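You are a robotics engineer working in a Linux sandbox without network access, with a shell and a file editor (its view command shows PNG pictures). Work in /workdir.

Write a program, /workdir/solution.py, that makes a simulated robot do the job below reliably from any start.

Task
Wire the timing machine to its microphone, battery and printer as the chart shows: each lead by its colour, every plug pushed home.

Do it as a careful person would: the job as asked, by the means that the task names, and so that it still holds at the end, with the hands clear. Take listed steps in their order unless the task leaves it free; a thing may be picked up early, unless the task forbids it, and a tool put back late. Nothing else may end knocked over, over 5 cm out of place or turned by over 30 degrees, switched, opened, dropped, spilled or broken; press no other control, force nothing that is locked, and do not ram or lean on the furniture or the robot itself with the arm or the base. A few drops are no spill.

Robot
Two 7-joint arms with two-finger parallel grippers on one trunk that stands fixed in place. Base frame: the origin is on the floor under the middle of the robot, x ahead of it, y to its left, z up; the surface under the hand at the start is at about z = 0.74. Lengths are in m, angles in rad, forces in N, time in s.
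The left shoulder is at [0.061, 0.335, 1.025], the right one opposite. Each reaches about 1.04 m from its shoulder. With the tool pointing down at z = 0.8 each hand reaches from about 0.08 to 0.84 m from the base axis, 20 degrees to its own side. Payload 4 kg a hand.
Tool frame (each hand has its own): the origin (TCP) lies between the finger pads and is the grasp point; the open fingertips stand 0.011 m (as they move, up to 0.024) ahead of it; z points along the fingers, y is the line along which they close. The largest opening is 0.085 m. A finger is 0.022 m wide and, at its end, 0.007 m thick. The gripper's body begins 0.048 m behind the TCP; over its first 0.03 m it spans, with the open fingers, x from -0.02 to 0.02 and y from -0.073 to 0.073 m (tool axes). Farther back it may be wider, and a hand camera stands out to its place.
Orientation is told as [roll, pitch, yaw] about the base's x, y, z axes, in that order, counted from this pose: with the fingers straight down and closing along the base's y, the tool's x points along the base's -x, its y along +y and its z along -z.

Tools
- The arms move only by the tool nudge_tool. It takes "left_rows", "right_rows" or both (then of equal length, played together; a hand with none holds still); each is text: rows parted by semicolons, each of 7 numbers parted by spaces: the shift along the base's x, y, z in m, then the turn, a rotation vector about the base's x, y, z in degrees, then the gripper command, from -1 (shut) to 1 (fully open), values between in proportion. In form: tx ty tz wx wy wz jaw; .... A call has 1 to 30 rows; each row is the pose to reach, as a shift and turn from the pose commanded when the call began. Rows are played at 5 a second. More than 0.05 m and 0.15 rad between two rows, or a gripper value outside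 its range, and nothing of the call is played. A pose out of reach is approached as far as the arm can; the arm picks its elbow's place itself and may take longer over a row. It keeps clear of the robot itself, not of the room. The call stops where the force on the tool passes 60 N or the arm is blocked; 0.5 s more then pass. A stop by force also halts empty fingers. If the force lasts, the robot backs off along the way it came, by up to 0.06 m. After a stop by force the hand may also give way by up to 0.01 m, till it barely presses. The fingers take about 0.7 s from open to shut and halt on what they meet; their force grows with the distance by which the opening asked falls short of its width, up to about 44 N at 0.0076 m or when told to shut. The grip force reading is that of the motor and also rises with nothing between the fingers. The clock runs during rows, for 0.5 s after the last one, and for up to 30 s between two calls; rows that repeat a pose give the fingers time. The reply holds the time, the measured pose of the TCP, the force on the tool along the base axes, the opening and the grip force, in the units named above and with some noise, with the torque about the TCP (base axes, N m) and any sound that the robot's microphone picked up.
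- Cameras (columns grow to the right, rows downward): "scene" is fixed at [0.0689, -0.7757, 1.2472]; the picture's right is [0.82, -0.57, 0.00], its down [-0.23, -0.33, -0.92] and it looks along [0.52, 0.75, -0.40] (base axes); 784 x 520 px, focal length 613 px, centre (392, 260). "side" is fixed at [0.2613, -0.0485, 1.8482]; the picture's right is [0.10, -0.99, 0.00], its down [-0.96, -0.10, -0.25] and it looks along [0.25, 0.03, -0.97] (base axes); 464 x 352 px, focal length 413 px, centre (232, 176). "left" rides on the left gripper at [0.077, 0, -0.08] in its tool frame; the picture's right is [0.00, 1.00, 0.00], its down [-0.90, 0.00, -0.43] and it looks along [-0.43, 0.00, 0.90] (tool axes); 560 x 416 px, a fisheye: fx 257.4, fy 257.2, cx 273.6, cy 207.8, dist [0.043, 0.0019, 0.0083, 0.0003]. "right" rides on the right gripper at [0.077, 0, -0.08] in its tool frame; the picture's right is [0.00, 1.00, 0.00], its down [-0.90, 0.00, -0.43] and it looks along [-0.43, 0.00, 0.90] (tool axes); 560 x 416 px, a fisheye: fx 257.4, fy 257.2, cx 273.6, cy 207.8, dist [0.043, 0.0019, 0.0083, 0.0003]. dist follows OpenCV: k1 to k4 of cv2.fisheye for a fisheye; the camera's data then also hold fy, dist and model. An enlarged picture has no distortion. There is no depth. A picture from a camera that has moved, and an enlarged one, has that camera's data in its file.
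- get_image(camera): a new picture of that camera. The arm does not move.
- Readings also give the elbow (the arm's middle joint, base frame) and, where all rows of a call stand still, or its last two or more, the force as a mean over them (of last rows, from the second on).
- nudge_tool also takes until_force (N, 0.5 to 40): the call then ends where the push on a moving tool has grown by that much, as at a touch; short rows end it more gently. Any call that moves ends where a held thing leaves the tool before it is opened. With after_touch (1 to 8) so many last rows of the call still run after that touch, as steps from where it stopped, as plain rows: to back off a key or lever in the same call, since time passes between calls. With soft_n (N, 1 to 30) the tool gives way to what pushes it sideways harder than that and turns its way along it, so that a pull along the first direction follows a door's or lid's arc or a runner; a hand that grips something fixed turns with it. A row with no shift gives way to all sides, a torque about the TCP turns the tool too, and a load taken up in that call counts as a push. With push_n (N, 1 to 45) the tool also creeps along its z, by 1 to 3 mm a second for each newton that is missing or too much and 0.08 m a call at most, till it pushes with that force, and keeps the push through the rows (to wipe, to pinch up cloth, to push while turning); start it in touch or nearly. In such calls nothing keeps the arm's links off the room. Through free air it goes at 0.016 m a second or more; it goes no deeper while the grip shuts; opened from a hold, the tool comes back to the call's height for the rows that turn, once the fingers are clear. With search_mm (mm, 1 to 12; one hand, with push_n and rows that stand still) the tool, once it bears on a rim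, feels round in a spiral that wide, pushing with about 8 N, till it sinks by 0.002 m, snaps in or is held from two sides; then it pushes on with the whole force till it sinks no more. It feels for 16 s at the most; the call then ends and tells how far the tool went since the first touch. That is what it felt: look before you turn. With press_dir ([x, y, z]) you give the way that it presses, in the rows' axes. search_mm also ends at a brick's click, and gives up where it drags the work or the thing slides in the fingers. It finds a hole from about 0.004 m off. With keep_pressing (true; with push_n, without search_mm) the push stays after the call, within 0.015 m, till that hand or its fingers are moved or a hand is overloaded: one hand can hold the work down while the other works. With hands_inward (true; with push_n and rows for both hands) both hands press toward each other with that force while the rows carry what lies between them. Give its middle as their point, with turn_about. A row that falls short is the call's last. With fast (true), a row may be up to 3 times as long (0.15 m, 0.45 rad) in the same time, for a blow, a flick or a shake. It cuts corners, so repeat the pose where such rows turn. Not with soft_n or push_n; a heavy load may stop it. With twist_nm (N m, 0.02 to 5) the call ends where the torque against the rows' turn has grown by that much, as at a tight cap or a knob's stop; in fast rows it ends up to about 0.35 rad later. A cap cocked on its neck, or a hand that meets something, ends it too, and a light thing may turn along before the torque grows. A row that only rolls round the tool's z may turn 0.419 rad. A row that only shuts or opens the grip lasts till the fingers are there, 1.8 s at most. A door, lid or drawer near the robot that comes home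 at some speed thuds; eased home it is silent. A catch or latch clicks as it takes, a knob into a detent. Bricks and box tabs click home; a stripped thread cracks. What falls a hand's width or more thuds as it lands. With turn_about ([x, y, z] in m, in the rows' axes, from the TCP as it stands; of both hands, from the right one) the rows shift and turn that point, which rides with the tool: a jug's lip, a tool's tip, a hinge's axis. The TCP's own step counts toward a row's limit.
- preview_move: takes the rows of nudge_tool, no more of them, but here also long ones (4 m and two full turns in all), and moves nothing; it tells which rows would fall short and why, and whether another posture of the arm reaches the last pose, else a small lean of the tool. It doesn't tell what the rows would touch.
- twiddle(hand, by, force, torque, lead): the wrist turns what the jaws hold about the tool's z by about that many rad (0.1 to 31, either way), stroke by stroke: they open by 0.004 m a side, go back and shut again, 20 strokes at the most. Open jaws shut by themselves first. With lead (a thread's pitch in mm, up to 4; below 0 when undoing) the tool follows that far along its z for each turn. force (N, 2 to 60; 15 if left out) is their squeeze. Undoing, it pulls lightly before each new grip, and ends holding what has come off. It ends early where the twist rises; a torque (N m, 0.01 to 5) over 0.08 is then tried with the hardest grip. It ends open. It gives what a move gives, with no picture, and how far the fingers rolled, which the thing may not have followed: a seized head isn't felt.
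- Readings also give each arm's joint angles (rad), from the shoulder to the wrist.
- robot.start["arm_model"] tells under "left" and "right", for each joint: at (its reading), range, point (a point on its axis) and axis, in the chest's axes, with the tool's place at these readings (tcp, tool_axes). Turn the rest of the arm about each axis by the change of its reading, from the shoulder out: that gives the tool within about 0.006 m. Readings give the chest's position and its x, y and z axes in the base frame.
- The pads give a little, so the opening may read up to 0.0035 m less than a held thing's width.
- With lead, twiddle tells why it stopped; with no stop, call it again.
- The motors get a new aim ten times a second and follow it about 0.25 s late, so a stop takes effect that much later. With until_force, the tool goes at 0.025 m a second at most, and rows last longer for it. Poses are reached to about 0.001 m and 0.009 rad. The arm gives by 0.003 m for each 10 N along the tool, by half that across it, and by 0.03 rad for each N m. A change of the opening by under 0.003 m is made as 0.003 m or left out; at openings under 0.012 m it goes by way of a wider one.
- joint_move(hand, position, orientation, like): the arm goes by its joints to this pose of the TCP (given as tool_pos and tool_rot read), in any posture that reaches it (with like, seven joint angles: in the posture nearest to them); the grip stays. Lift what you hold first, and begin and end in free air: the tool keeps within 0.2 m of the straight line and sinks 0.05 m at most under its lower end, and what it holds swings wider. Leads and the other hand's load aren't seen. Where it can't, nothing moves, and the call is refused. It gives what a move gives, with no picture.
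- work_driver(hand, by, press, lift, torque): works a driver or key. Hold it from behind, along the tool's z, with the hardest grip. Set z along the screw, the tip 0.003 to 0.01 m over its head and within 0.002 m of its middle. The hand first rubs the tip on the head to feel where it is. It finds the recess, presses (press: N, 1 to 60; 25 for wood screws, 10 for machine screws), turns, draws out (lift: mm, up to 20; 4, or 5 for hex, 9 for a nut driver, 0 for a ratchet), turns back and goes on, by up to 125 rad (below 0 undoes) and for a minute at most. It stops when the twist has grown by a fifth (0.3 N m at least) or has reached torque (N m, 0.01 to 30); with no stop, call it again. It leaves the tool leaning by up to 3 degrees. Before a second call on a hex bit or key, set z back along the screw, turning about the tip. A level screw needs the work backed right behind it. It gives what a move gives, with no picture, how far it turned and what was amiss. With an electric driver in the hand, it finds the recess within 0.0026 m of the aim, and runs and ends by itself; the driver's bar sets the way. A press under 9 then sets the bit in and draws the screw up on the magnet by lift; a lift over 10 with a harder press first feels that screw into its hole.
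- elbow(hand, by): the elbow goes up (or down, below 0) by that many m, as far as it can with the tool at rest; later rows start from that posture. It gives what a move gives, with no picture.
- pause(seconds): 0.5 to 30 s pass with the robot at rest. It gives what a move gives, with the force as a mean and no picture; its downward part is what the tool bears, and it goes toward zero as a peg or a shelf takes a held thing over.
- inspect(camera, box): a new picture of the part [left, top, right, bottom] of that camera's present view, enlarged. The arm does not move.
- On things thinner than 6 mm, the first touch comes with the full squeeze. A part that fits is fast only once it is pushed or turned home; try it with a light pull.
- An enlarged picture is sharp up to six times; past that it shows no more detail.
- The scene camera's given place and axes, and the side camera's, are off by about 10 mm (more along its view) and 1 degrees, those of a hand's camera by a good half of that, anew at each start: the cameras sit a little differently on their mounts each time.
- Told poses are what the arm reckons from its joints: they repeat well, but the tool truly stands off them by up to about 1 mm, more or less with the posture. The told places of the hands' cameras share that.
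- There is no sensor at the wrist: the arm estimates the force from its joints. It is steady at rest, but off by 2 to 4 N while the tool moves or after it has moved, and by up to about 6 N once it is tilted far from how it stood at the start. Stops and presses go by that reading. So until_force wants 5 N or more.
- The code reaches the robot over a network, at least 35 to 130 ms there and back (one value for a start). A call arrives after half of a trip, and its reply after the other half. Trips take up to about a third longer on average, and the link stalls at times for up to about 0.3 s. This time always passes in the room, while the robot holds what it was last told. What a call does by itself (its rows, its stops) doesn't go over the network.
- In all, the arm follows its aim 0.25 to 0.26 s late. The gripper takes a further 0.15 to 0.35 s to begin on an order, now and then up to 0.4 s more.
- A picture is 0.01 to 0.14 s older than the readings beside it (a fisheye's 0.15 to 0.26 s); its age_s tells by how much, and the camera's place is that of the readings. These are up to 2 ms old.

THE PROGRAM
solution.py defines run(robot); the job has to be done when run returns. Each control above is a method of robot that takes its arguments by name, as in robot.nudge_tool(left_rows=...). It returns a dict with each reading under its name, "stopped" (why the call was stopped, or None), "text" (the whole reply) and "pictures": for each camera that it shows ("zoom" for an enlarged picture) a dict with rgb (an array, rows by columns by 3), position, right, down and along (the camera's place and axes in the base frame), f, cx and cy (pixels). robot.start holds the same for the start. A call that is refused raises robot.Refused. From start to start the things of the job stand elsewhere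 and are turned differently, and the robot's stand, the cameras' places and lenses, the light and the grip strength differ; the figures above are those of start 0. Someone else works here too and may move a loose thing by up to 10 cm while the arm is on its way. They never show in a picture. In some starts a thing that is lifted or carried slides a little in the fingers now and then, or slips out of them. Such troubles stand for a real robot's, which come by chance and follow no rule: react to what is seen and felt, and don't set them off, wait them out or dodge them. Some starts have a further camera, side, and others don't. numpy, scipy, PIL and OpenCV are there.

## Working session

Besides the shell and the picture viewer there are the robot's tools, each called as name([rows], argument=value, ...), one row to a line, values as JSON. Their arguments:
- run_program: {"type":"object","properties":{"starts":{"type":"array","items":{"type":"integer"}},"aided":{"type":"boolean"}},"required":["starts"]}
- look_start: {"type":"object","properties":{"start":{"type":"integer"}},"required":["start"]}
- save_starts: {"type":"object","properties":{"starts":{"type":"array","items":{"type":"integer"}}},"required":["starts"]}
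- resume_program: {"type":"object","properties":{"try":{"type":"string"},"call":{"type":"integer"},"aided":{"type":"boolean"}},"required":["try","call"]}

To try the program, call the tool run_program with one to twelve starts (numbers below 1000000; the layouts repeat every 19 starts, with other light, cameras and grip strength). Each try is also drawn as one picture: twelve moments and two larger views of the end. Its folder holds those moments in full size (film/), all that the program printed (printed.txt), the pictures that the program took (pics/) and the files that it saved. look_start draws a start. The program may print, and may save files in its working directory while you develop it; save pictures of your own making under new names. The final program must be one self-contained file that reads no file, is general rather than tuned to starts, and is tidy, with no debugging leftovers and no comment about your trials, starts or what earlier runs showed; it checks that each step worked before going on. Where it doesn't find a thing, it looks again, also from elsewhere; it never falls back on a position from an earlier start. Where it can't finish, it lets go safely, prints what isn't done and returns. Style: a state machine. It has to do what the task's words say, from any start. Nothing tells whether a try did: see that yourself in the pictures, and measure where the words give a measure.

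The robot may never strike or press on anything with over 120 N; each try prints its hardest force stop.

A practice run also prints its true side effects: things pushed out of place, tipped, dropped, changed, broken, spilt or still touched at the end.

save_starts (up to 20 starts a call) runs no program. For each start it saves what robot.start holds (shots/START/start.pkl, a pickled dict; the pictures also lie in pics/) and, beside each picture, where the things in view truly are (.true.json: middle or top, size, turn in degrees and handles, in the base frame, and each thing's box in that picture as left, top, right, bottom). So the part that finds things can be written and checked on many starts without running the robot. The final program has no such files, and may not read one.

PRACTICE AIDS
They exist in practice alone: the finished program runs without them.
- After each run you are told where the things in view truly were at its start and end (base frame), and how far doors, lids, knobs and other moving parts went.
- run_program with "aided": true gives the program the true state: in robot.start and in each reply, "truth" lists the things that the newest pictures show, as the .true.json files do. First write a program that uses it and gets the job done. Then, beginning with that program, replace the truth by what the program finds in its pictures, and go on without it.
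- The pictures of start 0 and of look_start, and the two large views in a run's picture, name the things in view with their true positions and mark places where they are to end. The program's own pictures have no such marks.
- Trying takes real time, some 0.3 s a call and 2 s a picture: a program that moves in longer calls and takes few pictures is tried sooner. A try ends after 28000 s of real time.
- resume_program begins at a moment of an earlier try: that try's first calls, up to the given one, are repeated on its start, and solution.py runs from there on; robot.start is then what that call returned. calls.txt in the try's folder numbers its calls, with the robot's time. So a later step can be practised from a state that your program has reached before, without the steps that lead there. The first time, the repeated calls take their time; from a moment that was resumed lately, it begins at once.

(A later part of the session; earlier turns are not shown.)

```bash
cd /workdir; cat src/f_job.py src/x_rec.py src/x_run.py dev.py
```

```text
# ---------------------------------------------------------------- the job

GRIP_TILTS = np.radians([20, 27, 15])
CARRY_HEIGHT = 0.070
SIGHTING_GAP = 0.020
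STIFFNESS = 1700.0
MOST_TRIES = 10


class State(Enum):
    PREPARE = auto()
    SCAN = auto()
    CHOOSE = auto()
    INSPECT = auto()
    GRASP = auto()
    CARRY = auto()
    AIM = auto()
    PUSH = auto()
    RELEASE = auto()
    PUT_DOWN = auto()
    FREE = auto()
    CHECK = auto()
    FINISH = auto()
    DONE = auto()


def grip_pose(plug, tilt, floor=TABLE):
    """The tool pose that holds a plug by its body, with the fingertips just over the floor under it."""
    ahead, below = fingertip_reach(tilt)
    tcp = plug[:3] - (ahead + 0.003) * heading(plug[3])
    return np.array([*tcp[:2], floor + below + 0.0012]), tool_axes(plug[3], tilt)


def backed(plug, by, up=0.0):
    """A plug's pose, drawn back along its heading and raised."""
    return plug + np.append(up * UP - by * heading(plug[3]), [0.0, 0.0])


class Hold:
    """How a plug sits in a hand."""

    def __init__(self, hand, plug):
        self.hand = hand
        self.offset = (plug[:3] - hand.tcp) @ hand.axes
        self.tilt = -hand.read("tool_rot")[1] - plug[4]

    @property
    def plug(self):
        """The plug's pose now."""
        _, pitch, yaw = self.hand.read("tool_rot")
        return np.array([*(self.hand.tcp + self.hand.axes @ self.offset), yaw, -pitch - self.tilt])

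    def tool_for(self, plug):
        """The tool pose that brings the plug to a pose."""
        axes = tool_axes(plug[3], self.tilt + plug[4])
        return plug[:3] - axes @ self.offset, axes


class Wiring:
    """The state machine. Each state does one step, checks it, and names the next."""

    def __init__(self, robot):
        self.bench = Bench(robot)
        self.tries = {(lead, end): 0 for lead in self.bench.leads for end in (0, 1)}
        self.scans = self.checks = 0
        self.lead = self.end = self.hand = self.plug = self.tilt = self.plan = self.overhead = None
        self.hold = self.target = None
        self.problem = None

    def run(self):
        state = State.PREPARE
        while state is not State.DONE:
            dbg('==', state.name, self.lead and self.lead.colour, self.end, self.hand and self.hand.name, tag=state.name + ' ' + (self.lead.colour if self.lead else ''))  #DBG
            state = getattr(self, state.name.lower())()

    @property
    def device(self):
        return self.bench.devices[self.lead.sockets[self.end][0]]

    def prepare(self):
        """Find the devices and learn where the cameras sit."""
        bench = self.bench
        for hand in bench.hands:
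            hand.park()
        if not bench.find_devices(list(bench.devices)):
            self.problem = "a device was not found"
            return State.FINISH
        for hand in sorted(bench.hands, key=lambda hand: hand.parked):
            if not (bench.calibrate(hand) or bench.find_devices([MACHINE]) and bench.calibrate(hand)):
                self.problem = f"the {hand.name} camera could not be calibrated"
                return State.FINISH
            for name in ("microphone",) if hand.side > 0 else ("battery", "printer"):
                if not bench.locate(hand, bench.devices[name]):
                    self.problem = f"the {name} could not be located"
                    return State.FINISH
        return State.SCAN

    def unseen(self):
        """The leads with a loose plug whose place is not known."""
        bench = self.bench
        return [lead for lead in bench.leads if len(bench.loose[lead]) < len(bench.open_ends(lead))
                and any(self.tries[lead, end] < MOST_TRIES for end in bench.open_ends(lead))]

    def scan(self):
        """Look down on the table, from ever more places, until every loose plug has been seen."""
        bench = self.bench
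        self.scans += 1
        fronts = np.array([device.pose[:2] for device in bench.devices.values()])
        outside = fronts[[0, -1]] + [[0.0, 0.14], [0.0, -0.14]]
        rounds = [fronts - [0.15, 0.0], np.vstack([outside - [0.13, 0.0], fronts - [0.26, 0.0]]),
                  np.vstack([fronts, outside]) - [0.03, 0.05]]
        for places in rounds:
            places = list(places)
            while places and self.unseen():
                wanted = [bench.seat(lead, end)[1] for lead in self.unseen() for end in bench.open_ends(lead)]
                working = [hand.tcp[1] for hand in bench.hands if not hand.parked] or [0.0]
                places.sort(key=lambda p: min(abs(p[1] - y) for y in wanted) + 0.5 * abs(p[1] - working[0]))
                place = places.pop(0)
                hand = bench.hand_for(place[1])
                bench.look_down(hand, place, 0.33)
                bench.survey(hand, place, 0.19)
        return State.CHOOSE

    def choose(self):
        """Pick the next plug and its socket."""
        bench = self.bench
        options = []
        for lead in bench.leads:
            plugs, ends = sorted(bench.loose[lead], key=lambda plug: -plug.pose[1]), bench.open_ends(lead)
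            if len(plugs) == 1:
                ends = [min(ends, key=lambda end: abs(bench.seat(lead, end)[1] - plugs[0].pose[1]))]
            for plug, end in zip(plugs, ends):
                if self.tries[lead, end] < MOST_TRIES:
                    options.append((self.effort(lead, end, plug), lead, end, plug.pose))
        if self.unseen() and self.scans < (1 if options else 3):
            return State.SCAN
        if not options:
            return State.CHECK
        dbg([(round(o[0], 1), o[1].colour, o[2]) for o in options])  #DBG
        _, self.lead, self.end, self.plug = min(options, key=lambda option: option[0])
        self.tries[self.lead, self.end] += 1
        self.scans = 0
        ways = self.ways(self.lead, self.end, self.plug)
        self.hand = ways[0][0] if ways else bench.hand_for(self.plug[1])
        return State.INSPECT

    def effort(self, lead, end, plug):
        """How much speaks against doing this plug next."""
        bench = self.bench
        ways = self.ways(lead, end, plug.pose)
        effort = 3.0 * self.tries[lead, end] + 10.0 * (not plug.free) + 4.0 * (not ways)
        effort += 1.0 * bool(ways and ways[0][0].parked) - 3.0 * len(bench.plugged[lead])
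        for other in bench.loose[lead]:
            if other is not plug:
                spread = (bench.seat(lead, end)[1] - other.pose[1]) * (1 if end == 0 else -1)
                effort += 100.0 * max(0.07 - spread, 0.0)
        ends = [backed(bench.seat(lead, end), by)[:2] for end, by in ((0, 0.03), (0, 0.22), (1, 0.22), (1, 0.03))]
        t = np.linspace(0, 1, 30)[:, None]
        arc = (1 - t) ** 3 * ends[0] + 3 * t * (1 - t) ** 2 * ends[1] + 3 * t * t * (1 - t) * ends[2] + t ** 3 * ends[3]
        for other in bench.leads:
            for sighting in bench.loose[other] if other is not lead else ():
                effort += 1.5 * (np.linalg.norm(arc - middle_of(sighting.pose)[:2], axis=1).min() < 0.03)
        return effort

    def route(self, lead, end, plug, tilt):
        """The tool poses of taking a plug from the table, carrying it and pushing it home."""
        seat = self.bench.seat(lead, end)
        level = seat[2] - lead.thickness / 2
        before = backed(seat, lead.tip_length + SIGHTING_GAP)
        return [grip_pose(plug, tilt), grip_pose(plug, tilt, TABLE + CARRY_HEIGHT),
                grip_pose(before, tilt, TABLE + CARRY_HEIGHT), grip_pose(before, tilt, level),
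                grip_pose(seat, tilt, level)]

    def ways(self, lead, end, plug):
        """The hands and tilts with which a plug can go straight to its socket, the best first."""
        if abs(plug[3]) > np.radians(80):
            return []
        ways = []
        for rank, tilt in enumerate(GRIP_TILTS):
            poses = self.route(lead, end, plug, tilt)
            if min(self.bench.clearance(*pose, lead.opening) for pose in poses) > 0.002:
                ways += [(rank + 0.4 * hand.parked - min(hand.slack(*poses), 0.04) * 20, hand, tilt)
                         for hand in self.bench.hands if hand.slack(*poses) > 0]
        return [way[1:] for way in sorted(ways, key=lambda way: way[0])]

    def inspect(self):
        """Measure the socket, then the plug from straight above, and see whether it can be taken."""
        bench, hand, lead = self.bench, self.hand, self.lead
        if not bench.locate(hand, self.device):
            return State.CHOOSE
        middle = middle_of(self.plug)
        bench.look_down(hand, middle, 0.28)
        self.plan = bench.survey(hand, middle + [0.01, 0.0, 0.0], 0.16)
        near = [plug for plug in bench.loose[lead] if np.linalg.norm(middle_of(plug.pose) - middle) < 0.03]
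        if not near:
            return State.CHOOSE
        self.overhead = hand.look([middle_of(near[0].pose) + [i * 0.045, j * 0.045, 0] for i in (-1, 1) for j in (-1, 1)])
        self.plug, share = lead.fit([self.overhead], near[0].pose, np.array([0.003, 0.003, 0.0002, 0.2, 0.01]))
        free = self.plan.is_free(lead, self.plug)
        dbg('overhead', self.plug, share, free, fit=(self.overhead, lead, self.plug, False))  #DBG
        if share < 0.3:
            bench.loose[lead].remove(near[0])
            return State.CHOOSE
        tilts = [tilt for way, tilt in self.ways(lead, self.end, self.plug) if way is hand]
        if free and share > 0.5:
            for self.tilt in tilts:
                if hand.reaches(*self.route(lead, self.end, self.plug, self.tilt)):
                    return State.GRASP
        return State.FREE

    def grasp(self):
        """Look once more from just above the plug, close on its body and see how it sits."""
        hand, lead = self.hand, self.lead
        hand.travel(*grip_pose(self.plug, self.tilt, TABLE + 0.05), opening=lead.opening)
        hand.go(*grip_pose(self.plug, self.tilt, TABLE + 0.025), step=0.01)
        view = self.look_at_plug(self.plug)
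        plug, share = lead.fit([self.overhead, view], self.plug, np.array([0.002, 0.002, 0.002, 0.1, 0.1]),
                               (0.004, 0.002, 0.0007))
        dbg('two views', plug, (plug - self.plug) * 1000, share, fit=(view, lead, plug, False))  #DBG
        if share < 0.4:
            return State.CHOOSE
        if not self.descend(*grip_pose(plug, self.tilt)):
            return State.FREE
        hand.go(opening=0.0)
        gap = hand.read("finger_gap")
        self.hold = Hold(hand, plug)
        view = self.look_at_plug(self.hold.plug)
        plug, share = lead.fit([view], self.hold.plug, np.array([0.0005, 0.002, 0.0004, 0.003, 0.02]), held=True)
        dbg('closed', gap, plug, (plug - self.hold.plug) * 1000, share, fit=(view, lead, plug, True))  #DBG
        if abs(gap - lead.grip_width) > 0.0012 or share < 0.4:
            hand.go(opening=lead.opening + 0.004)
            return State.CHOOSE
        self.hold = Hold(hand, plug)
        self.forget(plug)
        return State.CARRY

    def look_at_plug(self, plug, *more):
        corners = [(s, t, 0.0) for s in (-0.045, 0.012) for t in (-0.016, 0.016)]
        return self.hand.look([*placed(np.array(corners), plug), *more])

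    def descend(self, tcp, axes):
        """Lower the open fingers to a pose. Returns whether they got there without meeting anything."""
        hand = self.hand
        hand.go(np.array([*tcp[:2], hand.tcp[2]]), axes)
        hand.go(tcp + 0.006 * UP, axes, step=0.004, until_force=9)
        if hand.tcp[2] < tcp[2] + 0.008:
            hand.go(tcp, axes, step=0.0015, until_force=7)
        dbg('descend', (hand.tcp - tcp) * 1000, hand.force)  #DBG
        return hand.tcp[2] < tcp[2] + 0.0015

    def forget(self, plug):
        """Drop the sighting of a plug that is being moved."""
        self.bench.loose[self.lead] = [old for old in self.bench.loose[self.lead] if not overlap(old.pose, plug)]

    def has_plug(self):
        return abs(self.hand.read("finger_gap") - self.lead.grip_width) < 0.002

    def convey(self, tcp, axes):
        """Carry a load level to a pose, drawing back first if a device is in the way."""
        hand = self.hand
        start = hand.tcp
        for back in (0.0, 0.02, 0.04, 0.07, 0.10):
            x = min(start[0], tcp[0]) - back
            corners = [start, np.array([x, *start[1:]]), np.array([x, *tcp[1:]]), tcp] if back else [start, tcp]
            path = [a + share * (b - a) for a, b in zip(corners, corners[1:]) for share in np.linspace(0, 1, 8)]
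            room = [min(self.bench.clearance(point, turn, 0.06) for turn in (hand.axes, axes)) for point in path]
            if min(room) > min(0.025, room[0] - 0.002, room[-1] - 0.002):
                break
        for corner in corners[1:]:
            hand.go(corner, axes if corner[1] == tcp[1] else hand.axes, step=0.015, until_force=15)

    def carry(self):
        """Lift the plug and bring it in front of its socket, where the camera sees past it."""
        hand, lead = self.hand, self.lead
        before = backed(self.bench.seat(lead, self.end), lead.tip_length + SIGHTING_GAP)
        before[:3] += 0.36 * (self.hold.offset[1] - hand.mount[0]) * -leftward(before[3])
        tcp, axes = self.hold.tool_for(before)
        raised = (TABLE + CARRY_HEIGHT - before[2]) * UP
        hand.go(np.array([*hand.tcp[:2], (tcp + raised)[2]]), step=0.012, rest=0)
        if self.has_plug():
            self.convey(tcp + raised, axes)
        if self.has_plug() and hand.is_at(tcp + raised, axes, 0.01):
            hand.go(tcp, axes, step=0.01, until_force=10)
        dbg('carried', hand.read('finger_gap'), (hand.tcp - tcp) * 1000, hand.force)  #DBG
        if not self.has_plug():
            return State.CHOOSE
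        return State.AIM if hand.is_at(tcp, axes) else State.PUT_DOWN

    def aim(self):
        """See plug and socket in one picture, and set the tip right before the hole."""
        hand, lead = self.hand, self.lead
        self.target = self.bench.seat(lead, self.end)
        view = self.look_at_plug(self.hold.plug, self.target[:3] + 0.012 * UP)
        plug, share = lead.fit([view], self.hold.plug, np.array([0.0005, 0.002, 0.0005, 0.003, 0.03]), held=True)
        socket = self.device.socket_in(view, lead.sockets[self.end][1])
        dbg('aim plug', (plug - self.hold.plug) * 1000, share, 'socket', None if socket is None else (socket - self.target[:3]) * 1000, self.device.score, fit=(view, lead, plug, True))  #DBG
        if share < 0.4 or socket is None:
            return State.PUT_DOWN
        self.hold = Hold(hand, plug)
        self.target[:3] = socket
        self.place(backed(self.target, lead.tip_length + 0.003))
        return State.PUSH

    def place(self, plug):
        """Bring the held plug to a pose as exactly as the arm can."""
        tip = np.array([self.lead.tip_length, 0.0, 0.0])
        self.hand.go(*self.hold.tool_for(plug), step=0.005)
        for _ in range(3):
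            miss = placed(tip, plug) - placed(tip, self.hold.plug)
            if np.linalg.norm(np.cross(miss, heading(plug[3]))) < 0.00025:
                break
            self.hand.shift(miss)
        dbg('placed', miss * 1000, (plug - self.hold.plug) * 1000)  #DBG

    def depth(self):
        """How far the tip is past the device's front."""
        return (self.hold.plug - self.target)[:3] @ heading(self.target[3]) + self.lead.tip_length

    def push(self):
        """Push straight in, in small steps, until the plug snaps home."""
        hand, lead = self.hand, self.lead
        ahead = heading(self.target[3])
        self.rest_force, home = hand.force, False
        for _ in range(70):
            load = (self.rest_force - hand.force) @ ahead
            step = 0.003 if self.depth() > 0.004 and load < 4 else 0.0015
            reply = hand.shift(step * ahead)
            load = (self.rest_force - hand.force) @ ahead
            dbg('  push %.1f' % (self.depth() * 1000), ((self.hold.plug - self.target)[:3] @ turned(self.target[3]))[1:] * 1000, (self.rest_force - hand.force) @ turned(self.target[3]), reply.get('heard', ''))  #DBG
            if home:
                break
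            home = "snap" in str(reply.get("heard"))
            if not home and (self.depth() < 0.0015 and load > 8 or self.depth() > lead.tip_length + 0.008 or load > 48):
                break
        if not home:
            hand.shift(-(self.depth() + 0.01 + load / STIFFNESS) * ahead, step=0.004)
            return State.PUT_DOWN
        return State.RELEASE

    def release(self):
        """Take the load off, let go and draw away."""
        hand, lead = self.hand, self.lead
        ahead = heading(self.target[3])
        load = (self.rest_force - hand.force) @ ahead
        hand.shift(-max(load - 3.0, 0.0) / STIFFNESS * 0.8 * ahead, step=0.003)
        dbg('unloaded %.1f' % (self.depth() * 1000), (self.rest_force - hand.force) @ turned(self.target[3]))  #DBG
        hand.go(opening=lead.opening + 0.002)
        hand.shift(0.03 * UP - 0.004 * ahead, step=0.01, rest=0)
        hand.shift(0.03 * UP - 0.02 * ahead, rest=0)
        self.bench.plugged[lead].add(self.end)
        return State.CHOOSE

    def put_down(self):
        """Lay the held plug on the table, to take it afresh."""
        hand, lead = self.hand, self.lead
        plug = backed(self.hold.plug, 0.03)
        hand.go(*self.hold.tool_for(plug), step=0.01, until_force=12)
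        hand.go(np.array([*hand.tcp[:2], TABLE + fingertip_reach(self.tilt)[1] + 0.002]), step=0.005, until_force=7)
        self.bench.loose[lead].append(Sighting(self.hold.plug, 1.0, True))
        hand.go(opening=lead.opening)
        return State.CHOOSE

    def free(self):
        """Move a plug that is hemmed in or out of reach to a clear place, by its body or by its cable."""
        bench, hand, lead, plug = self.bench, self.hand, self.lead, self.plug
        holds = [(point, yaw, CABLE_OPENING) for point, yaw in self.plan.holds_on(lead, plug)]
        if self.plan.is_free(lead, plug) and self.tries[lead, self.end] % 3:
            holds.insert(0, (middle_of(plug), plug[3], lead.opening))
        goal = self.clear_place()
        turn = Rotation.from_rotvec(wrap(goal[3] - plug[3]) * UP).as_matrix()
        dbg('free', plug, goal, len(holds))  #DBG
        for point, yaw, opening in holds[:12]:
            for tilt in np.radians([0, 20, -10]):
                axes = tool_axes(wrap(2 * yaw) / 2 if abs(yaw) > 1.9 else yaw, tilt)
                tcp = np.array([*(point - 0.024 * axes[:, 2])[:2], TABLE + fingertip_reach(tilt)[1] + 0.0008])
                drawn = tcp + 0.01 * UP - (0.045 if self.plan.is_covered(lead, plug) else 0.005) * heading(plug[3])
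                there = np.array([*(goal[:3] + turn @ (tcp - plug[:3]))[:2], tcp[2]])
                poses = [(tcp, axes), (drawn, axes), (there + 0.045 * UP, turn @ axes), (there, turn @ axes)]
                if (hand.slack(*poses) > 0 and min(bench.clearance(*pose, opening) for pose in poses) > 0.004
                        and hand.reaches(*poses)):
                    dbg('free by', point, yaw, opening, tilt)  #DBG
                    self.relay(poses, opening, goal)
                    return State.CHOOSE
        dbg('NO HOLD')  #DBG
        return State.CHOOSE

    def clear_place(self):
        """The best pose nearby to lay the plug at: with room round it, in easy reach and towards its socket."""
        bench, plan, lead, plug = self.bench, self.plan, self.lead, self.plug
        moving = plan.colours[lead.colour] & (np.linalg.norm(plan.points - middle_of(plug), axis=-1) < 0.09)
        moving |= cv2.dilate(plan.behind([placed(lead.tip, plug)]).astype(np.uint8), np.ones((7, 7))) > 0
        room = cv2.distanceTransform((plan.table & plan.seen & ~(plan.leads & ~moving)).astype(np.uint8), cv2.DIST_L2, 5)
        yaw = plug[3] + np.clip(np.clip(plug[3], -0.3, 0.3) - plug[3], -1.2, 1.2)
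        spots = plan.points[::8, ::8].reshape(-1, 3)
        clear = np.min([plan.at(room, spots + s * heading(yaw)) * plan.CELL + spare
                        for s, spare in ((lead.tip_length, 0.012), (0.0, 0.0), (-0.014, 0.0), (-0.028, 0.0),
                                         (-0.045, 0.012))], 0)
        seat = backed(bench.seat(lead, self.end), 0.08)
        moved = np.linalg.norm(spots - plug[:3], axis=1)
        costs = moved + 0.6 * np.linalg.norm(spots - seat[:3], axis=1) - 10 * np.minimum(clear, 0.032) + (moved < 0.015)
        goals = [np.array([*spots[i, :2], plug[2], yaw, 0.0]) for i in np.argsort(costs)[:250]]
        easy = (goal for goal in goals if any(
            hand.slack(*self.route(lead, self.end, goal, tilt)[:2]) > 0.01
            for hand, tilt in self.ways(lead, self.end, goal)))
        return next(easy, goals[0])

    def relay(self, poses, opening, goal):
        """Take hold at the first of four tool poses, draw out, cross over and lay down at the last."""
        hand = self.hand
        (tcp, axes), (drawn, _), (over, turned_axes), (there, _) = poses
        hand.travel(tcp + 0.045 * UP, axes, opening=opening)
        if not self.descend(tcp, axes):
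            return
        hand.go(opening=0.0)
        dbg('relay gap', hand.read('finger_gap'))  #DBG
        hand.go(drawn, step=0.008, until_force=12)
        hand.go(np.array([*hand.tcp[:2], over[2]]), step=0.01, rest=0)
        self.convey(over, turned_axes)
        hand.go(np.array([*hand.tcp[:2], there[2] + 0.001]), step=0.005, until_force=7)
        hand.go(opening=opening + 0.002)
        self.forget(self.plug)
        self.bench.loose[self.lead].append(Sighting(goal, 1.0, True))
        self.tries[self.lead, self.end] -= 0.5

    def check(self):
        """Look at every socket; a plug that is no longer home is done again."""
        bench = self.bench
        self.checks += 1
        for name, device in bench.devices.items():
            hand = bench.hand_for(device.pose[1])
            if not bench.locate(hand, device):
                continue
            for lead in bench.leads:
                for end in [end for end in bench.plugged[lead] if lead.sockets[end][0] == name]:
                    seat = bench.seat(lead, end)
                    view = hand.look(placed(np.array([(s, t, 0.0) for s in (-0.05, 0.02) for t in (-0.03, 0.03)]), seat))
                    plug, share = lead.fit([view], seat, np.array([0.003, 0.001, 0.0002, 0.02, 0.02]))
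                    dbg('check', lead.colour, end, (plug - seat)[:3] @ turned(seat[3]) * 1000, (plug - seat)[3:], share, fit=(view, lead, plug, False))  #DBG
        return State.FINISH

    def finish(self):
        """Take the hands clear and report what is not done."""
        for hand in self.bench.hands:
            hand.park()
        if self.problem:
            print(f"Stopped: {self.problem}.")
        left = [f"{lead.colour} lead at {' '.join(lead.sockets[end])}"
                for lead in self.bench.leads for end in self.bench.open_ends(lead)]
        print("Not done: " + "; ".join(left) + "." if left else "All ten plugs are home.")
        return State.DONE


import pickle as _pickle, time as _time
class _Rec:
    def __init__(s, robot):
        s._r = robot; s.start = robot.start; s.Refused = robot.Refused; s.log = [('start', {}, robot.start, '')]; s.tag = ''
    def __getattr__(s, name):
        f = getattr(s._r, name)
        def g(**kw):
            r = f(**kw)
            s.log.append((name, kw, {k: v for k, v in r.items() if k != 'text' or name != 'nudge_tool'}, s.tag)); return r
        return g
    def save(s):
        out = []
        for n, kw, r, tag in s.log:
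            r = dict(r)
            if 'pictures' in r:
                r['pictures'] = {c: dict(p, rgb=cv2.imencode('.jpg', p['rgb'], [cv2.IMWRITE_JPEG_QUALITY, 98, cv2.IMWRITE_JPEG_SAMPLING_FACTOR, cv2.IMWRITE_JPEG_SAMPLING_FACTOR_444])[1]) for c, p in r['pictures'].items()}
            out.append((n, kw, r, tag))
        _pickle.dump(out, open('log.pkl', 'wb'))


import traceback as _tb
_R = None; _OUT = []; _FITS = []
def dbg(*a, tag=None, plan=None, fit=None):
    if tag is not None: _R.tag = tag
    f = lambda x: ('%.4f' % x if isinstance(x, (float, np.floating)) else np.array2string(x, precision=3, suppress_small=True, max_line_width=300) if isinstance(x, np.ndarray) else str(x))
    _OUT.append('%d ' % (len(_R.log) - 1) + ' '.join(f(x) for x in a))
    if fit is not None: v, l, p, h = fit; _FITS.append(('fit', len(_R.log) - 1, a[0], v.picture['f'], v.tcp, v.axes, v.eye, v.frame, l.colour, p, h))
    if plan is not None:
        im = np.zeros_like(plan.rgb); im[plan.seen] = (50, 40, 30); im[plan.seen & plan.table] = (120, 90, 60); im[plan.mat] = (90, 110, 130)
        for c, m in plan.colours.items(): im[m] = {'yellow': (255, 255, 0), 'blue': (0, 0, 255), 'red': (255, 0, 0), 'white': (255, 255, 255), 'green': (0, 255, 0)}[c]
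        _FITS.append(('plan', len(_R.log) - 1, cv2.imencode('.png', im)[1], plan.origin, plan.plugs, plan.view.eye))
def run(robot):
    global _R
    _R = robot = _Rec(robot); del _OUT[:], _FITS[:]
    w = Wiring(robot)
    try:
        w.run()
    except Exception:
        _OUT.append(_tb.format_exc()); print(_tb.format_exc()[-600:])
    finally:
        b = w.bench; robot.save()
        open('dbg.txt', 'w').write('\n'.join(_OUT) + '\n')
        _pickle.dump(dict(mount={h.name: h.mount for h in b.hands}, lift={h.name: h.lift for h in b.hands}, tint={h.name: h.mat_tint for h in b.hands}, dev={n: d.pose for n, d in b.devices.items()}, fits=_FITS), open('notes.pkl', 'wb'))
import pickle,glob,sys,json,time
import numpy as np,cv2
from sheet import sheet
np.set_printoptions(precision=4,suppress=True,linewidth=160)
for _f in sorted(glob.glob('/workdir/src/[a-f]_*.py')): exec(compile(open(_f).read(),_f,'exec'))
def load(run):
    "yield (tag, hand, kind, View, last reply, index)"
    log=pickle.load(open(f'{run}/log.pkl','rb')); out=[]
    for i,(n,kw,r,tag) in enumerate(log):
        if 'left_tool_pos' in r: last=r
        if n in('get_image','inspect') and kw['camera'] in('left','right'):
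            h=kw['camera']; p=dict(list(r['pictures'].values())[0]); p['rgb']=cv2.imdecode(p['rgb'],1)
            v=View(p,np.array(last[h+'_tool_pos']),Rotation.from_euler('xyz',last[h+'_tool_rot']).as_matrix()@FINGERS_DOWN,np.zeros(6))
            v.tag,v.hand,v.kind,v.last,v.i,v.truth=tag,h,n,last,i,r.get('truth'); out.append(v)
    return out
def load2(run):
    N=pickle.load(open(f'{run}/notes.pkl','rb')); V=load(run)
    for v in V:
        v.tcp=v.tcp-N['lift'][v.hand]*UP; v.remount(N['mount'][v.hand])
    D=make_devices()
    for n,d in D.items(): d.pose=np.resize(np.append(N['dev'][n],0),4)
    return V,N,D
```

```bash
cd /workdir; ls runs runs/008_start0 | head -40; grep -n "==" runs/008_start0/dbg.txt | awk '{print $1,$3,$4,$5,$6}' | cut -d: -f2 | tr '\n' ';' | cut -c1-9000
```

```text
runs:
002_start0
003_start0
004_start0
005_start1
005_start2
005_start3
005_start4
005_start5
005_start6
005_start7
005_start8
005_start9
006_start0
006_start7
007_start0
007_start2
008_start0

runs/008_start0:
calls.txt
dbg.txt
film
film.png
log.pkl
notes.pkl
pics
printed.txt
solution.py
0 PREPARE None None None;68 SCAN None None None;76 CHOOSE None None None;76 INSPECT yellow 1 right;82 GRASP yellow 1 right;91 CARRY yellow 1 right;94 AIM yellow 1 right;99 PUSH yellow 1 right;128 PUT_DOWN yellow 1 right;131 CHOOSE yellow 1 right;131 INSPECT blue 1 right;146 GRASP blue 1 right;155 CARRY blue 1 right;158 AIM blue 1 right;160 PUSH blue 1 right;182 PUT_DOWN blue 1 right;185 CHOOSE blue 1 right;185 INSPECT yellow 0 left;194 GRASP yellow 0 left;203 CARRY yellow 0 left;206 AIM yellow 0 left;209 PUSH yellow 0 left;239 PUT_DOWN yellow 0 left;242 CHOOSE yellow 0 left;242 INSPECT blue 0 left;249 GRASP blue 0 left;258 CARRY blue 0 left;263 AIM blue 0 left;268 PUSH blue 0 left;289 PUT_DOWN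 blue 0 left;292 CHOOSE blue 0 left;292 INSPECT red 1 left;299 GRASP red 1 left;308 CARRY red 1 left;311 AIM red 1 left;316 PUSH red 1 left;330 RELEASE red 1 left;334 CHOOSE red 1 left;334 INSPECT red 0 left;341 GRASP red 0 left;350 CARRY red 0 left;353 AIM red 0 left;358 PUSH red 0 left;372 RELEASE red 0 left;376 CHOOSE red 0 left;376 SCAN red 0 left;381 CHOOSE red 0 left;381 INSPECT white 1 right;389 GRASP white 1 right;398 CARRY white 1 right;401 AIM white 1 right;406 PUSH white 1 right;418 RELEASE white 1 right;422 CHOOSE white 1 right;422 INSPECT green 0 right;428 FREE green 0 right;440 CHOOSE green 0 right;440 INSPECT green 1 right;599 CHOOSE green 1 right;599 INSPECT green 0 right;607 GRASP green 0 right;616 CARRY green 0 right;619 AIM green 0 right;624 PUSH green 0 right;637 RELEASE green 0 right;641 CHOOSE green 0 right;641 INSPECT green 1 right;800 CHOOSE green 1 right;800 INSPECT yellow 0 left;806 GRASP yellow 0 left;810 CHOOSE yellow 0 left;810 INSPECT yellow 1 left;817 GRASP yellow 1 left;821 CHOOSE yellow 1 left;821 INSPECT blue 0 left;828 GRASP blue 0 left;837 CARRY blue 0 left;840 AIM blue 0 left;845 PUSH blue 0 left;866 PUT_DOWN blue 0 left;869 CHOOSE blue 0 left;869 INSPECT blue 1 left;876 GRASP blue 1 left;885 CARRY blue 1 left;888 AIM blue 1 left;893 PUSH blue 1 left;915 PUT_DOWN blue 1 left;918 CHOOSE blue 1 left;918 INSPECT green 1 right;1079 CHOOSE green 1 right;1079 INSPECT yellow 0 left;1085 GRASP yellow 0 left;1089 CHOOSE yellow 0 left;1089 SCAN yellow 0 left;1118 CHOOSE yellow 0 left;1118 INSPECT green 1 right;1276 CHOOSE green 1 right;1276 INSPECT white 0 left;1281 FREE white 0 left;1293 CHOOSE white 0 left;1293 INSPECT white 0 left;1298 CHOOSE white 0 left;1298 INSPECT blue 1 left;1304 GRASP blue 1 left;1313 CARRY blue 1 left;1316 AIM blue 1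 left;1318 PUSH blue 1 left;1340 PUT_DOWN blue 1 left;1343 CHOOSE blue 1 left;1343 INSPECT yellow 1 left;1350 GRASP yellow 1 left;1354 CHOOSE yellow 1 left;1354 INSPECT blue 0 left;1361 GRASP blue 0 left;1370 CARRY blue 0 left;1373 AIM blue 0 left;1378 PUSH blue 0 left;1397 PUT_DOWN blue 0 left;1400 CHOOSE blue 0 left;1400 INSPECT yellow 0 left;1407 GRASP yellow 0 left;1416 CARRY yellow 0 left;1419 AIM yellow 0 left;1424 PUSH yellow 0 left;1452 PUT_DOWN yellow 0 left;1455 CHOOSE yellow 0 left;1455 INSPECT yellow 1 left;1462 GRASP yellow 1 left;1466 CHOOSE yellow 1 left;1466 INSPECT blue 0 left;1509 GRASP blue 0 left;1518 CARRY blue 0 left;1521 AIM blue 0 left;1526 PUSH blue 0 left;1547 PUT_DOWN blue 0 left;1550 CHOOSE blue 0 left;1550 INSPECT green 1 right;1711 CHOOSE green 1 right;1711 INSPECT white 0 left;1716 FREE white 0 left;1728 CHOOSE white 0 left;1728 INSPECT white 0 left;1735 GRASP white 0 left;1744 CARRY white 0 left;1747 AIM white 0 left;1749 PUSH white 0 left;1769 PUT_DOWN white 0 left;1772 CHOOSE white 0 left;1772 INSPECT white 0 left;1779 GRASP white 0 left;1788 CARRY white 0 left;1791 AIM white 0 left;1793 PUSH white 0 left;1812 PUT_DOWN white 0 left;1815 CHOOSE white 0 left;1815 SCAN white 0 left;1844 CHOOSE white 0 left;1844 INSPECT white 0 right;1850 GRASP white 0 right;1859 CARRY white 0 right;1862 AIM white 0 right;1867 PUSH white 0 right;1885 PUT_DOWN white 0 right;1888 CHOOSE white 0 right;1888 INSPECT blue 1 right;1894 FREE blue 1 right;1906 CHOOSE blue 1 right;1906 SCAN blue 1 right;1941 CHOOSE blue 1 right;1941 INSPECT blue 1 left;1947 GRASP blue 1 left;1956 CARRY blue 1 left;1959 AIM blue 1 left;1960 PUT_DOWN blue 1 left;1963 CHOOSE blue 1 left;1963 INSPECT yellow 0 left;1970 GRASP yellow 0 left;1974 CHOOSE yellow 0 left;1974 INSPECT yellow 1 left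;1981 GRASP yellow 1 left;1985 CHOOSE yellow 1 left;1985 INSPECT blue 0 left;1992 GRASP blue 0 left;2001 CARRY blue 0 left;2004 AIM blue 0 left;2009 PUSH blue 0 left;2030 PUT_DOWN blue 0 left;2033 CHOOSE blue 0 left;2033 INSPECT white 0 left;2040 GRASP white 0 left;2049 CARRY white 0 left;2052 AIM white 0 left;2057 PUSH white 0 left;2076 PUT_DOWN white 0 left;2079 CHOOSE white 0 left;2079 SCAN white 0 left;2112 CHOOSE white 0 left;2112 INSPECT green 1 right;2272 CHOOSE green 1 right;2272 INSPECT blue 1 left;2278 GRASP blue 1 left;2287 CARRY blue 1 left;2290 AIM blue 1 left;2293 PUSH blue 1 left;2313 RELEASE blue 1 left;2317 CHOOSE blue 1 left;2317 INSPECT blue 0 left;2324 GRASP blue 0 left;2333 CARRY blue 0 left;2336 AIM blue 0 left;2341 PUSH blue 0 left;2362 PUT_DOWN blue 0 left;2365 CHOOSE blue 0 left;2365 SCAN blue 0 left;2394 CHOOSE blue 0 left;2394 INSPECT white 0 right;2400 GRASP white 0 right;2409 CARRY white 0 right;2412 AIM white 0 right;2417 PUSH white 0 right;2435 PUT_DOWN white 0 right;2438 CHOOSE white 0 right;2438 INSPECT green 1 right;2597 CHOOSE green 1 right;2597 INSPECT blue 0 left;2603 GRASP blue 0 left;2612 CARRY blue 0 left;2615 AIM blue 0 left;2620 PUSH blue 0 left;2642 PUT_DOWN blue 0 left;2645 CHOOSE blue 0 left;2645 INSPECT yellow 0 left;2652 GRASP yellow 0 left;2656 CHOOSE yellow 0 left;2656 INSPECT yellow 1 left;2663 GRASP yellow 1 left;2667 CHOOSE yellow 1 left;2667 SCAN yellow 1 left;2670 CHOOSE yellow 1 left;2670 INSPECT yellow 0 left;2676 GRASP yellow 0 left;2680 CHOOSE yellow 0 left;2680 INSPECT yellow 1 left;2687 GRASP yellow 1 left;2691 CHOOSE yellow 1 left;2691 INSPECT blue 0 left;2698 GRASP blue 0 left;2707 CARRY blue 0 left;2710 AIM blue 0 left;2715 PUSH blue 0 left;2737 PUT_DOWN blue 0 left;2740 CHOOSE blue 0 left;2740 INSPECT white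 0 left;2747 GRASP white 0 left;2756 CARRY white 0 left;2759 AIM white 0 left;2764 PUSH white 0 left;2770 PUT_DOWN white 0 left;2773 CHOOSE white 0 left;2773 SCAN white 0 left;2806 CHOOSE white 0 left;2806 INSPECT green 1 right;2966 CHOOSE green 1 right;2966 INSPECT yellow 0 left;2972 GRASP yellow 0 left;2976 CHOOSE yellow 0 left;2976 INSPECT yellow 1 left;2983 GRASP yellow 1 left;2987 CHOOSE yellow 1 left;2987 INSPECT blue 0 left;2994 GRASP blue 0 left;3003 CARRY blue 0 left;3006 AIM blue 0 left;3010 PUSH blue 0 left;3032 PUT_DOWN blue 0 left;3035 CHOOSE blue 0 left;3035 SCAN blue 0 left;3068 CHOOSE blue 0 left;3068 INSPECT white 0 left;3074 GRASP white 0 left;3083 CARRY white 0 left;3086 AIM white 0 left;3089 PUSH white 0 left;3108 PUT_DOWN white 0 left;3111 CHOOSE white 0 left;3111 SCAN white 0 left;3140 CHOOSE white 0 left;3140 INSPECT green 1 right;3298 CHOOSE green 1 right;3298 INSPECT blue 0 left;3304 GRASP blue 0 left;3313 CARRY blue 0 left;3316 AIM blue 0 left;3318 PUSH blue 0 left;3339 PUT_DOWN blue 0 left;3342 CHOOSE blue 0 left;3342 INSPECT yellow 0 left;3348 FREE yellow 0 left;3360 CHOOSE yellow 0 left;3360 INSPECT yellow 1 left;3367 GRASP yellow 1 left;3371 CHOOSE yellow 1 left;3371 SCAN yellow 1 left;3400 CHOOSE yellow 1 left;3400 INSPECT white 0 right;3406 GRASP white 0 right;3415 CARRY white 0 right;3418 AIM white 0 right;3423 PUSH white 0 right;3439 PUT_DOWN white 0 right;3442 CHOOSE white 0 right;3442 INSPECT green 1 right;3601 CHOOSE green 1 right;3601 INSPECT yellow 0 left;3723 CHOOSE yellow 0 left;3723 INSPECT yellow 1 left;3727 CHOOSE yellow 1 left;3727 INSPECT yellow 0 left;3871 CHOOSE yellow 0 left;3871 CHECK yellow 0 left;4339 FINISH yellow 0 left;
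```

```bash
cd /workdir; cat runs/008_start0/printed.txt | head -20; grep -n "push" runs/008_start0/dbg.txt | sed -n 1,140p | cut -d: -f2 | cut -c1-110
```

```text
Not done: yellow lead at microphone SIGNAL; yellow lead at timing machine SIGNAL; blue lead at microphone TURN; white lead at timing machine DATA; green lead at printer 12 V.
100   push -2.0 [0.22  0.509] [0.586 0.469 1.14 ] 
101   push -0.6 [0.244 0.209] [1.057 0.463 1.6  ] 
102   push 1.1 [-0.054  0.109] [ 0.287 -0.056  1.56 ] 
103   push 2.4 [0.527 0.009] [0.642 0.015 1.45 ] 
104   push 3.3 [ 0.326 -1.084] [2.168 0.272 1.68 ] 
105   push 5.1 [-0.23  -1.454] [3.104 0.542 3.53 ] 
106   push 8.9 [ 0.021 -0.884] [1.958 0.835 4.07 ] 
107   push 11.5 [ 0.074 -1.031] [1.971 1.255 3.1  ] 
108   push 12.7 [ 0.157 -1.078] [3.989 2.997 2.06 ] 
109   push 16.0 [ 0.149 -0.902] [4.283 3.983 2.87 ] 
110   push 17.2 [ 0.183 -1.179] [3.933 3.631 2.99 ] 
111   push 18.2 [ 0.119 -0.995] [7.041 4.974 1.15 ] 
112   push 18.6 [ 0.097 -0.995] [8.163 5.524 0.79 ] 
113   push 19.5 [-0.008 -0.819] [9.325 6.081 0.07 ] 
114   push 20.4 [ 0.219 -0.965] [10.282  6.921 -0.33 ] 
115   push 21.8 [ 0.443 -0.665] [11.099  6.836 -0.83 ] 
116   push 21.8 [ 0.443 -0.665] [12.744  7.267 -2.33 ] 
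117   push 23.3 [ 0.96  -0.665] [12.585  7.105 -3.14 ] 
118   push 24.3 [ 1.085 -1.01 ] [12.833  6.501 -3.02 ] 
119   push 25.8 [ 1.58 -0.81] [12.717  5.836 -2.59 ] 
120   push 27.4 [ 1.792 -0.71 ] [12.396  5.093 -2.13 ] 
121   push 29.8 [ 2.476 -0.31 ] [12.24  4.45 -1.83] 
122   push 30.3 [ 2.648 -0.31 ] [13.472  4.814 -2.24 ] 
123   push 30.9 [ 2.669 -0.31 ] [14.431  4.401 -2.27 ] 
124   push 32.9 [ 3.487 -0.532] [14.858  4.157 -2.6  ] 
125   push 33.6 [ 3.603 -0.409] [16.226  4.253 -2.53 ] 
126   push 34.3 [ 3.864 -0.409] [17.366  3.86  -2.81 ] 
127   push 38.2 [ 5.003 -0.515] [12.31  0.21 -1.8 ] 
161   push -1.3 [ 0.117 -0.188] [-0.148  0.455 -0.37 ] 
162   push 0.1 [0.02  0.412] [-0.187  0.107 -0.47 ] 
163   push 1.6 [0.009 0.412] [-1.103  1.347 -0.31 ] 
164   push 2.7 [ 0.053 -0.435] [ 0.053 -0.129  1.19 ] 
165   push 3.6 [-0.114 -0.529] [1.661 0.25  1.81 ] 
166   push 4.1 [-0.011 -0.529] [ 2.857 -0.08   1.64 ] 
167   push 7.6 [ 0.359 -0.252] [5.213 0.153 2.08 ] 
168   push 8.0 [ 0.321 -0.199] [6.752 0.259 1.71 ] 
169   push 8.2 [ 0.422 -0.347] [8.765 0.995 0.92 ] 
170   push 8.2 [ 0.422 -0.393] [9.644 1.356 0.64 ] 
171   push 8.7 [ 0.396 -0.294] [12.444  2.586 -1.3  ] 
172   push 10.7 [ 1.024 -0.193] [10.586  1.233  1.07 ] 
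173   push 10.8 [ 1.109 -0.162] [13.153  2.032  0.25 ] 
174   push 13.6 [ 1.552 -0.393] [10.938  1.436  0.78 ] 
175   push 13.7 [ 1.609 -0.262] [13.028  1.787  1.04 ] 
176   push 16.3 [ 2.352 -0.392] [11.795  0.284 -0.63 ] 
177   push 17.8 [ 2.877 -0.315] [12.282 -0.279  0.29 ] 
178   push 17.8 [ 2.877 -0.315] [14.098 -0.    -1.32 ] 
179   push 20.2 [ 3.249 -0.191] [11.985 -0.803 -0.44 ] 
180   push 20.2 [ 3.234 -0.161] [12.704 -0.288  0.35 ] 
181   push 22.3 [ 3.473 -0.515] [12.801  0.112 -0.67 ] 
210   push -1.4 [ 0.349 -0.11 ] [-0.342  0.034  0.47 ] 
211   push -0.0 [-0.485 -0.01 ] [-0.059 -0.243  0.8  ] 
212   push 0.8 [-0.021 -0.555] [ 2.044 -0.035  1.39 ] 
213   push 2.9 [-0.124 -1.6  ] [2.888 0.754 1.01 ] 
214   push 4.8 [-0.236 -1.5  ] [0.974 0.576 1.01 ] 
215   push 7.0 [-0.234 -1.8  ] [-0.102  0.476  0.28 ] 
216   push 8.8 [-0.051 -1.368] [ 4.239 -0.314 -1.1  ] 
217   push 9.2 [ 0.027 -1.413] [ 6.672  0.319 -2.05 ] 
218   push 10.0 [-0.137 -0.835] [ 8.644  0.981 -1.59 ] 
219   push 11.0 [-0.189 -0.78 ] [ 9.954  0.581 -0.24 ] 
220   push 11.8 [-0.176 -0.535] [12.387  0.143 -3.31 ] 
221   push 14.0 [-0.274 -0.213] [12.946 -0.902 -1.59 ] 
222   push 15.4 [ 0.113 -0.435] [12.241 -1.906 -2.23 ] 
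223   push 16.2 [ 0.005 -0.08 ] [12.862 -0.816 -1.61 ] 
224   push 16.8 [ 0.237 -0.102] [13.733 -0.826 -1.64 ] 
225   push 16.8 [ 0.191 -0.047] [16.094 -1.657 -2.49 ] 
226   push 16.9 [0.195 0.009] [21.186 -2.453 -5.76 ] 
227   push 18.9 [0.143 0.309] [18.859 -3.441 -7.11 ] 
228   push 21.1 [0.554 0.253] [18.634 -3.542 -7.23 ] 
229   push 21.1 [0.559 0.209] [20.694 -3.717 -8.23 ] 
230   push 21.2 [0.563 0.209] [23.174 -3.662 -8.9  ] 
231   push 23.6 [0.697 0.02 ] [22.328 -4.852 -7.45 ] 
232   push 30.2 [-0.336  0.02 ] [14.753 -2.75  -4.22 ] 
233   push 30.1 [-0.336 -0.025] [15.643 -1.858 -4.57 ] 
234   push 33.2 [-0.474  0.065] [11.288 -0.989 -3.69 ] 
235   push 33.2 [-0.519  0.02 ] [13.3   -1.216 -4.72 ] 
236   push 35.8 [-0.499  0.22 ] [12.073 -1.093 -3.48 ] 
237   push 35.8 [-0.598  0.22 ] [14.832 -1.646 -4.55 ] 
238   push 38.5 [-0.473  0.275] [12.822 -1.268 -5.76 ] 
269   push -1.6 [ 0.452 -0.538] [-0.936 -2.131  0.12 ] 
270   push -0.4 [ 0.766 -0.438] [-1.007 -2.862  1.08 ] 
271   push 1.4 [ 0.486 -0.238] [-1.046 -2.112  0.75 ] 
272   push 2.8 [-0.073 -0.685] [-1.837 -0.281  1.52 ] 
273   push 3.1 [-0.17  -0.832] [ 0.437 -0.625 -0.06 ] 
274   push 3.8 [-0.16  -0.678] [2.728 0.161 1.66 ] 
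275   push 4.4 [-0.154 -0.878] [ 4.288 -0.641  1.25 ] 
276   push 6.9 [ 0.021 -0.731] [2.719 0.111 1.81 ] 
277   push 7.6 [-0.364 -0.825] [5.249 0.08  0.51 ] 
278   push 8.0 [-0.111 -0.649] [ 7.364 -0.326 -0.87 ] 
279   push 8.9 [-0.349 -0.695] [ 9.801 -0.868 -0.94 ] 
280   push 11.7 [-0.792 -0.672] [ 8.437 -0.554 -0.37 ] 
281   push 11.8 [-0.819 -0.695] [ 9.092 -1.026 -0.77 ] 
282   push 13.3 [-0.931 -0.795] [ 9.509  0.099 -0.59 ] 
283   push 15.1 [-1.41  -0.695] [ 9.455  1.398 -1.96 ] 
284   push 17.7 [-1.482 -0.548] [ 9.231  2.606 -2.27 ] 
285   push 17.6 [-1.505 -0.595] [11.046  2.176 -3.29 ] 
286   push 20.3 [-1.574 -0.995] [ 9.152  1.595 -2.96 ] 
287   push 20.3 [-1.564 -0.995] [10.852  0.774 -3.75 ] 
288   push 22.2 [-1.429 -0.695] [ 9.697  2.931 -5.02 ] 
317   push -2.0 [-0.09   0.125] [ 0.398 -0.307  1.27 ] 
318   push -0.5 [0.05  0.125] [ 1.636 -1.454  1.24 ] 
319   push 1.0 [0.197 0.178] [ 2.476 -1.328  0.73 ] 
320   push 1.8 [0.107 0.155] [ 3.05  -1.322  0.31 ] 
321   push 2.7 [0.233 0.208] [ 4.983 -2.116 -0.17 ] 
322   push 3.1 [0.188 0.208] [ 5.767 -2.838 -0.68 ] 
323   push 3.8 [0.127 0.061] [ 5.586 -2.657 -2.3  ] 
324   push 4.1 [0.053 0.138] [ 8.409 -4.567 -1.82 ] 
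325   push 4.2 [0.041 0.138] [ 9.459 -4.355 -1.9  ] 
326   push 4.7 [-0.248  0.345] [11.741 -4.553 -3.5  ] 
327   push 5.5 [-0.004  0.199] [12.551 -5.491 -3.08 ] 
328   push 6.0 [-0.102  0.099] [15.353 -7.489 -4.19 ] 
329   push 9.1 [-0.194  0.145] [12.986 -4.936 -3.25 ] snap
330   push 9.9 [-0.027  0.099] [13.405 -5.769 -2.82 ] 
359   push -1.3 [-0.324 -0.155] [ 1.395 -0.747  0.75 ] 
360   push 0.0 [-0.096 -0.055] [3.023 0.754 1.97 ] 
361   push 1.4 [-0.278  0.245] [3.402 0.1   1.03 ] 
362   push 2.1 [-0.269  0.422] [ 3.917 -0.049  0.22 ] 
363   push 2.9 [-0.146  0.422] [ 5.645  0.209 -0.21 ] 
364   push 3.8 [-0.088  0.376] [ 6.547  0.323 -0.08 ] 
365   push 4.4 [-0.243  0.331] [8.509 0.208 0.2  ] 
366   push 4.7 [-0.282  0.285] [9.645 0.18  0.02 ] 
367   push 5.5 [-0.286  0.362] [11.491  0.342 -0.59 ] 
368   push 5.9 [-0.323  0.462] [13.686 -0.772 -1.4  ] 
369   push 6.0 [-0.282  0.417] [15.345 -0.808 -1.31 ] 
370   push 6.5 [-0.203  0.427] [17.979 -1.102 -1.79 ] 
371   push 9.3 [-0.355  0.372] [16.058 -1.758 -0.93 ] snap
372   push 10.3 [-0.315  0.372] [15.98  -0.961 -2.08 ] 
407   push -1.8 [-0.872 -0.787] [ 0.9   -0.185 -0.04 ] 
408   push 0.0 [-0.732 -0.787] [ 1.372  0.546 -0.79 ] 
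409   push 1.2 [-0.723 -0.087] [ 2.469  0.45  -1.29 ] 
410   push 1.9 [-0.617 -0.399] [ 3.587  0.673 -2.16 ] 
411   push 2.7 [-0.329 -0.1  ] [ 5.307  1.051 -2.65 ] 
412   push 3.1 [-0.093 -0.045] [ 7.238  0.96  -3.43 ] 
413   push 3.7 [-0.079 -0.29 ] [ 8.846  0.747 -4.24 ] 
414   push 4.7 [-0.343 -0.213] [10.187  1.298 -5.09 ] 
415   push 6.5 [-0.046 -0.112] [11.067  1.272 -4.71 ] 
416   push 6.7 [-0.107 -0.157] [11.079  0.887 -4.8  ] 
417   push 9.1 [-0.051 -0.157] [11.319  1.126 -4.19 ] snap
418   push 9.4 [-0.094 -0.102] [12.111  0.493 -4.65 ] 
625   push -1.2 [-0.043  0.269] [-0.436  0.057  0.52 ] 
626   push 0.1 [0.115 0.269] [-0.15   0.097  0.4  ] 
```

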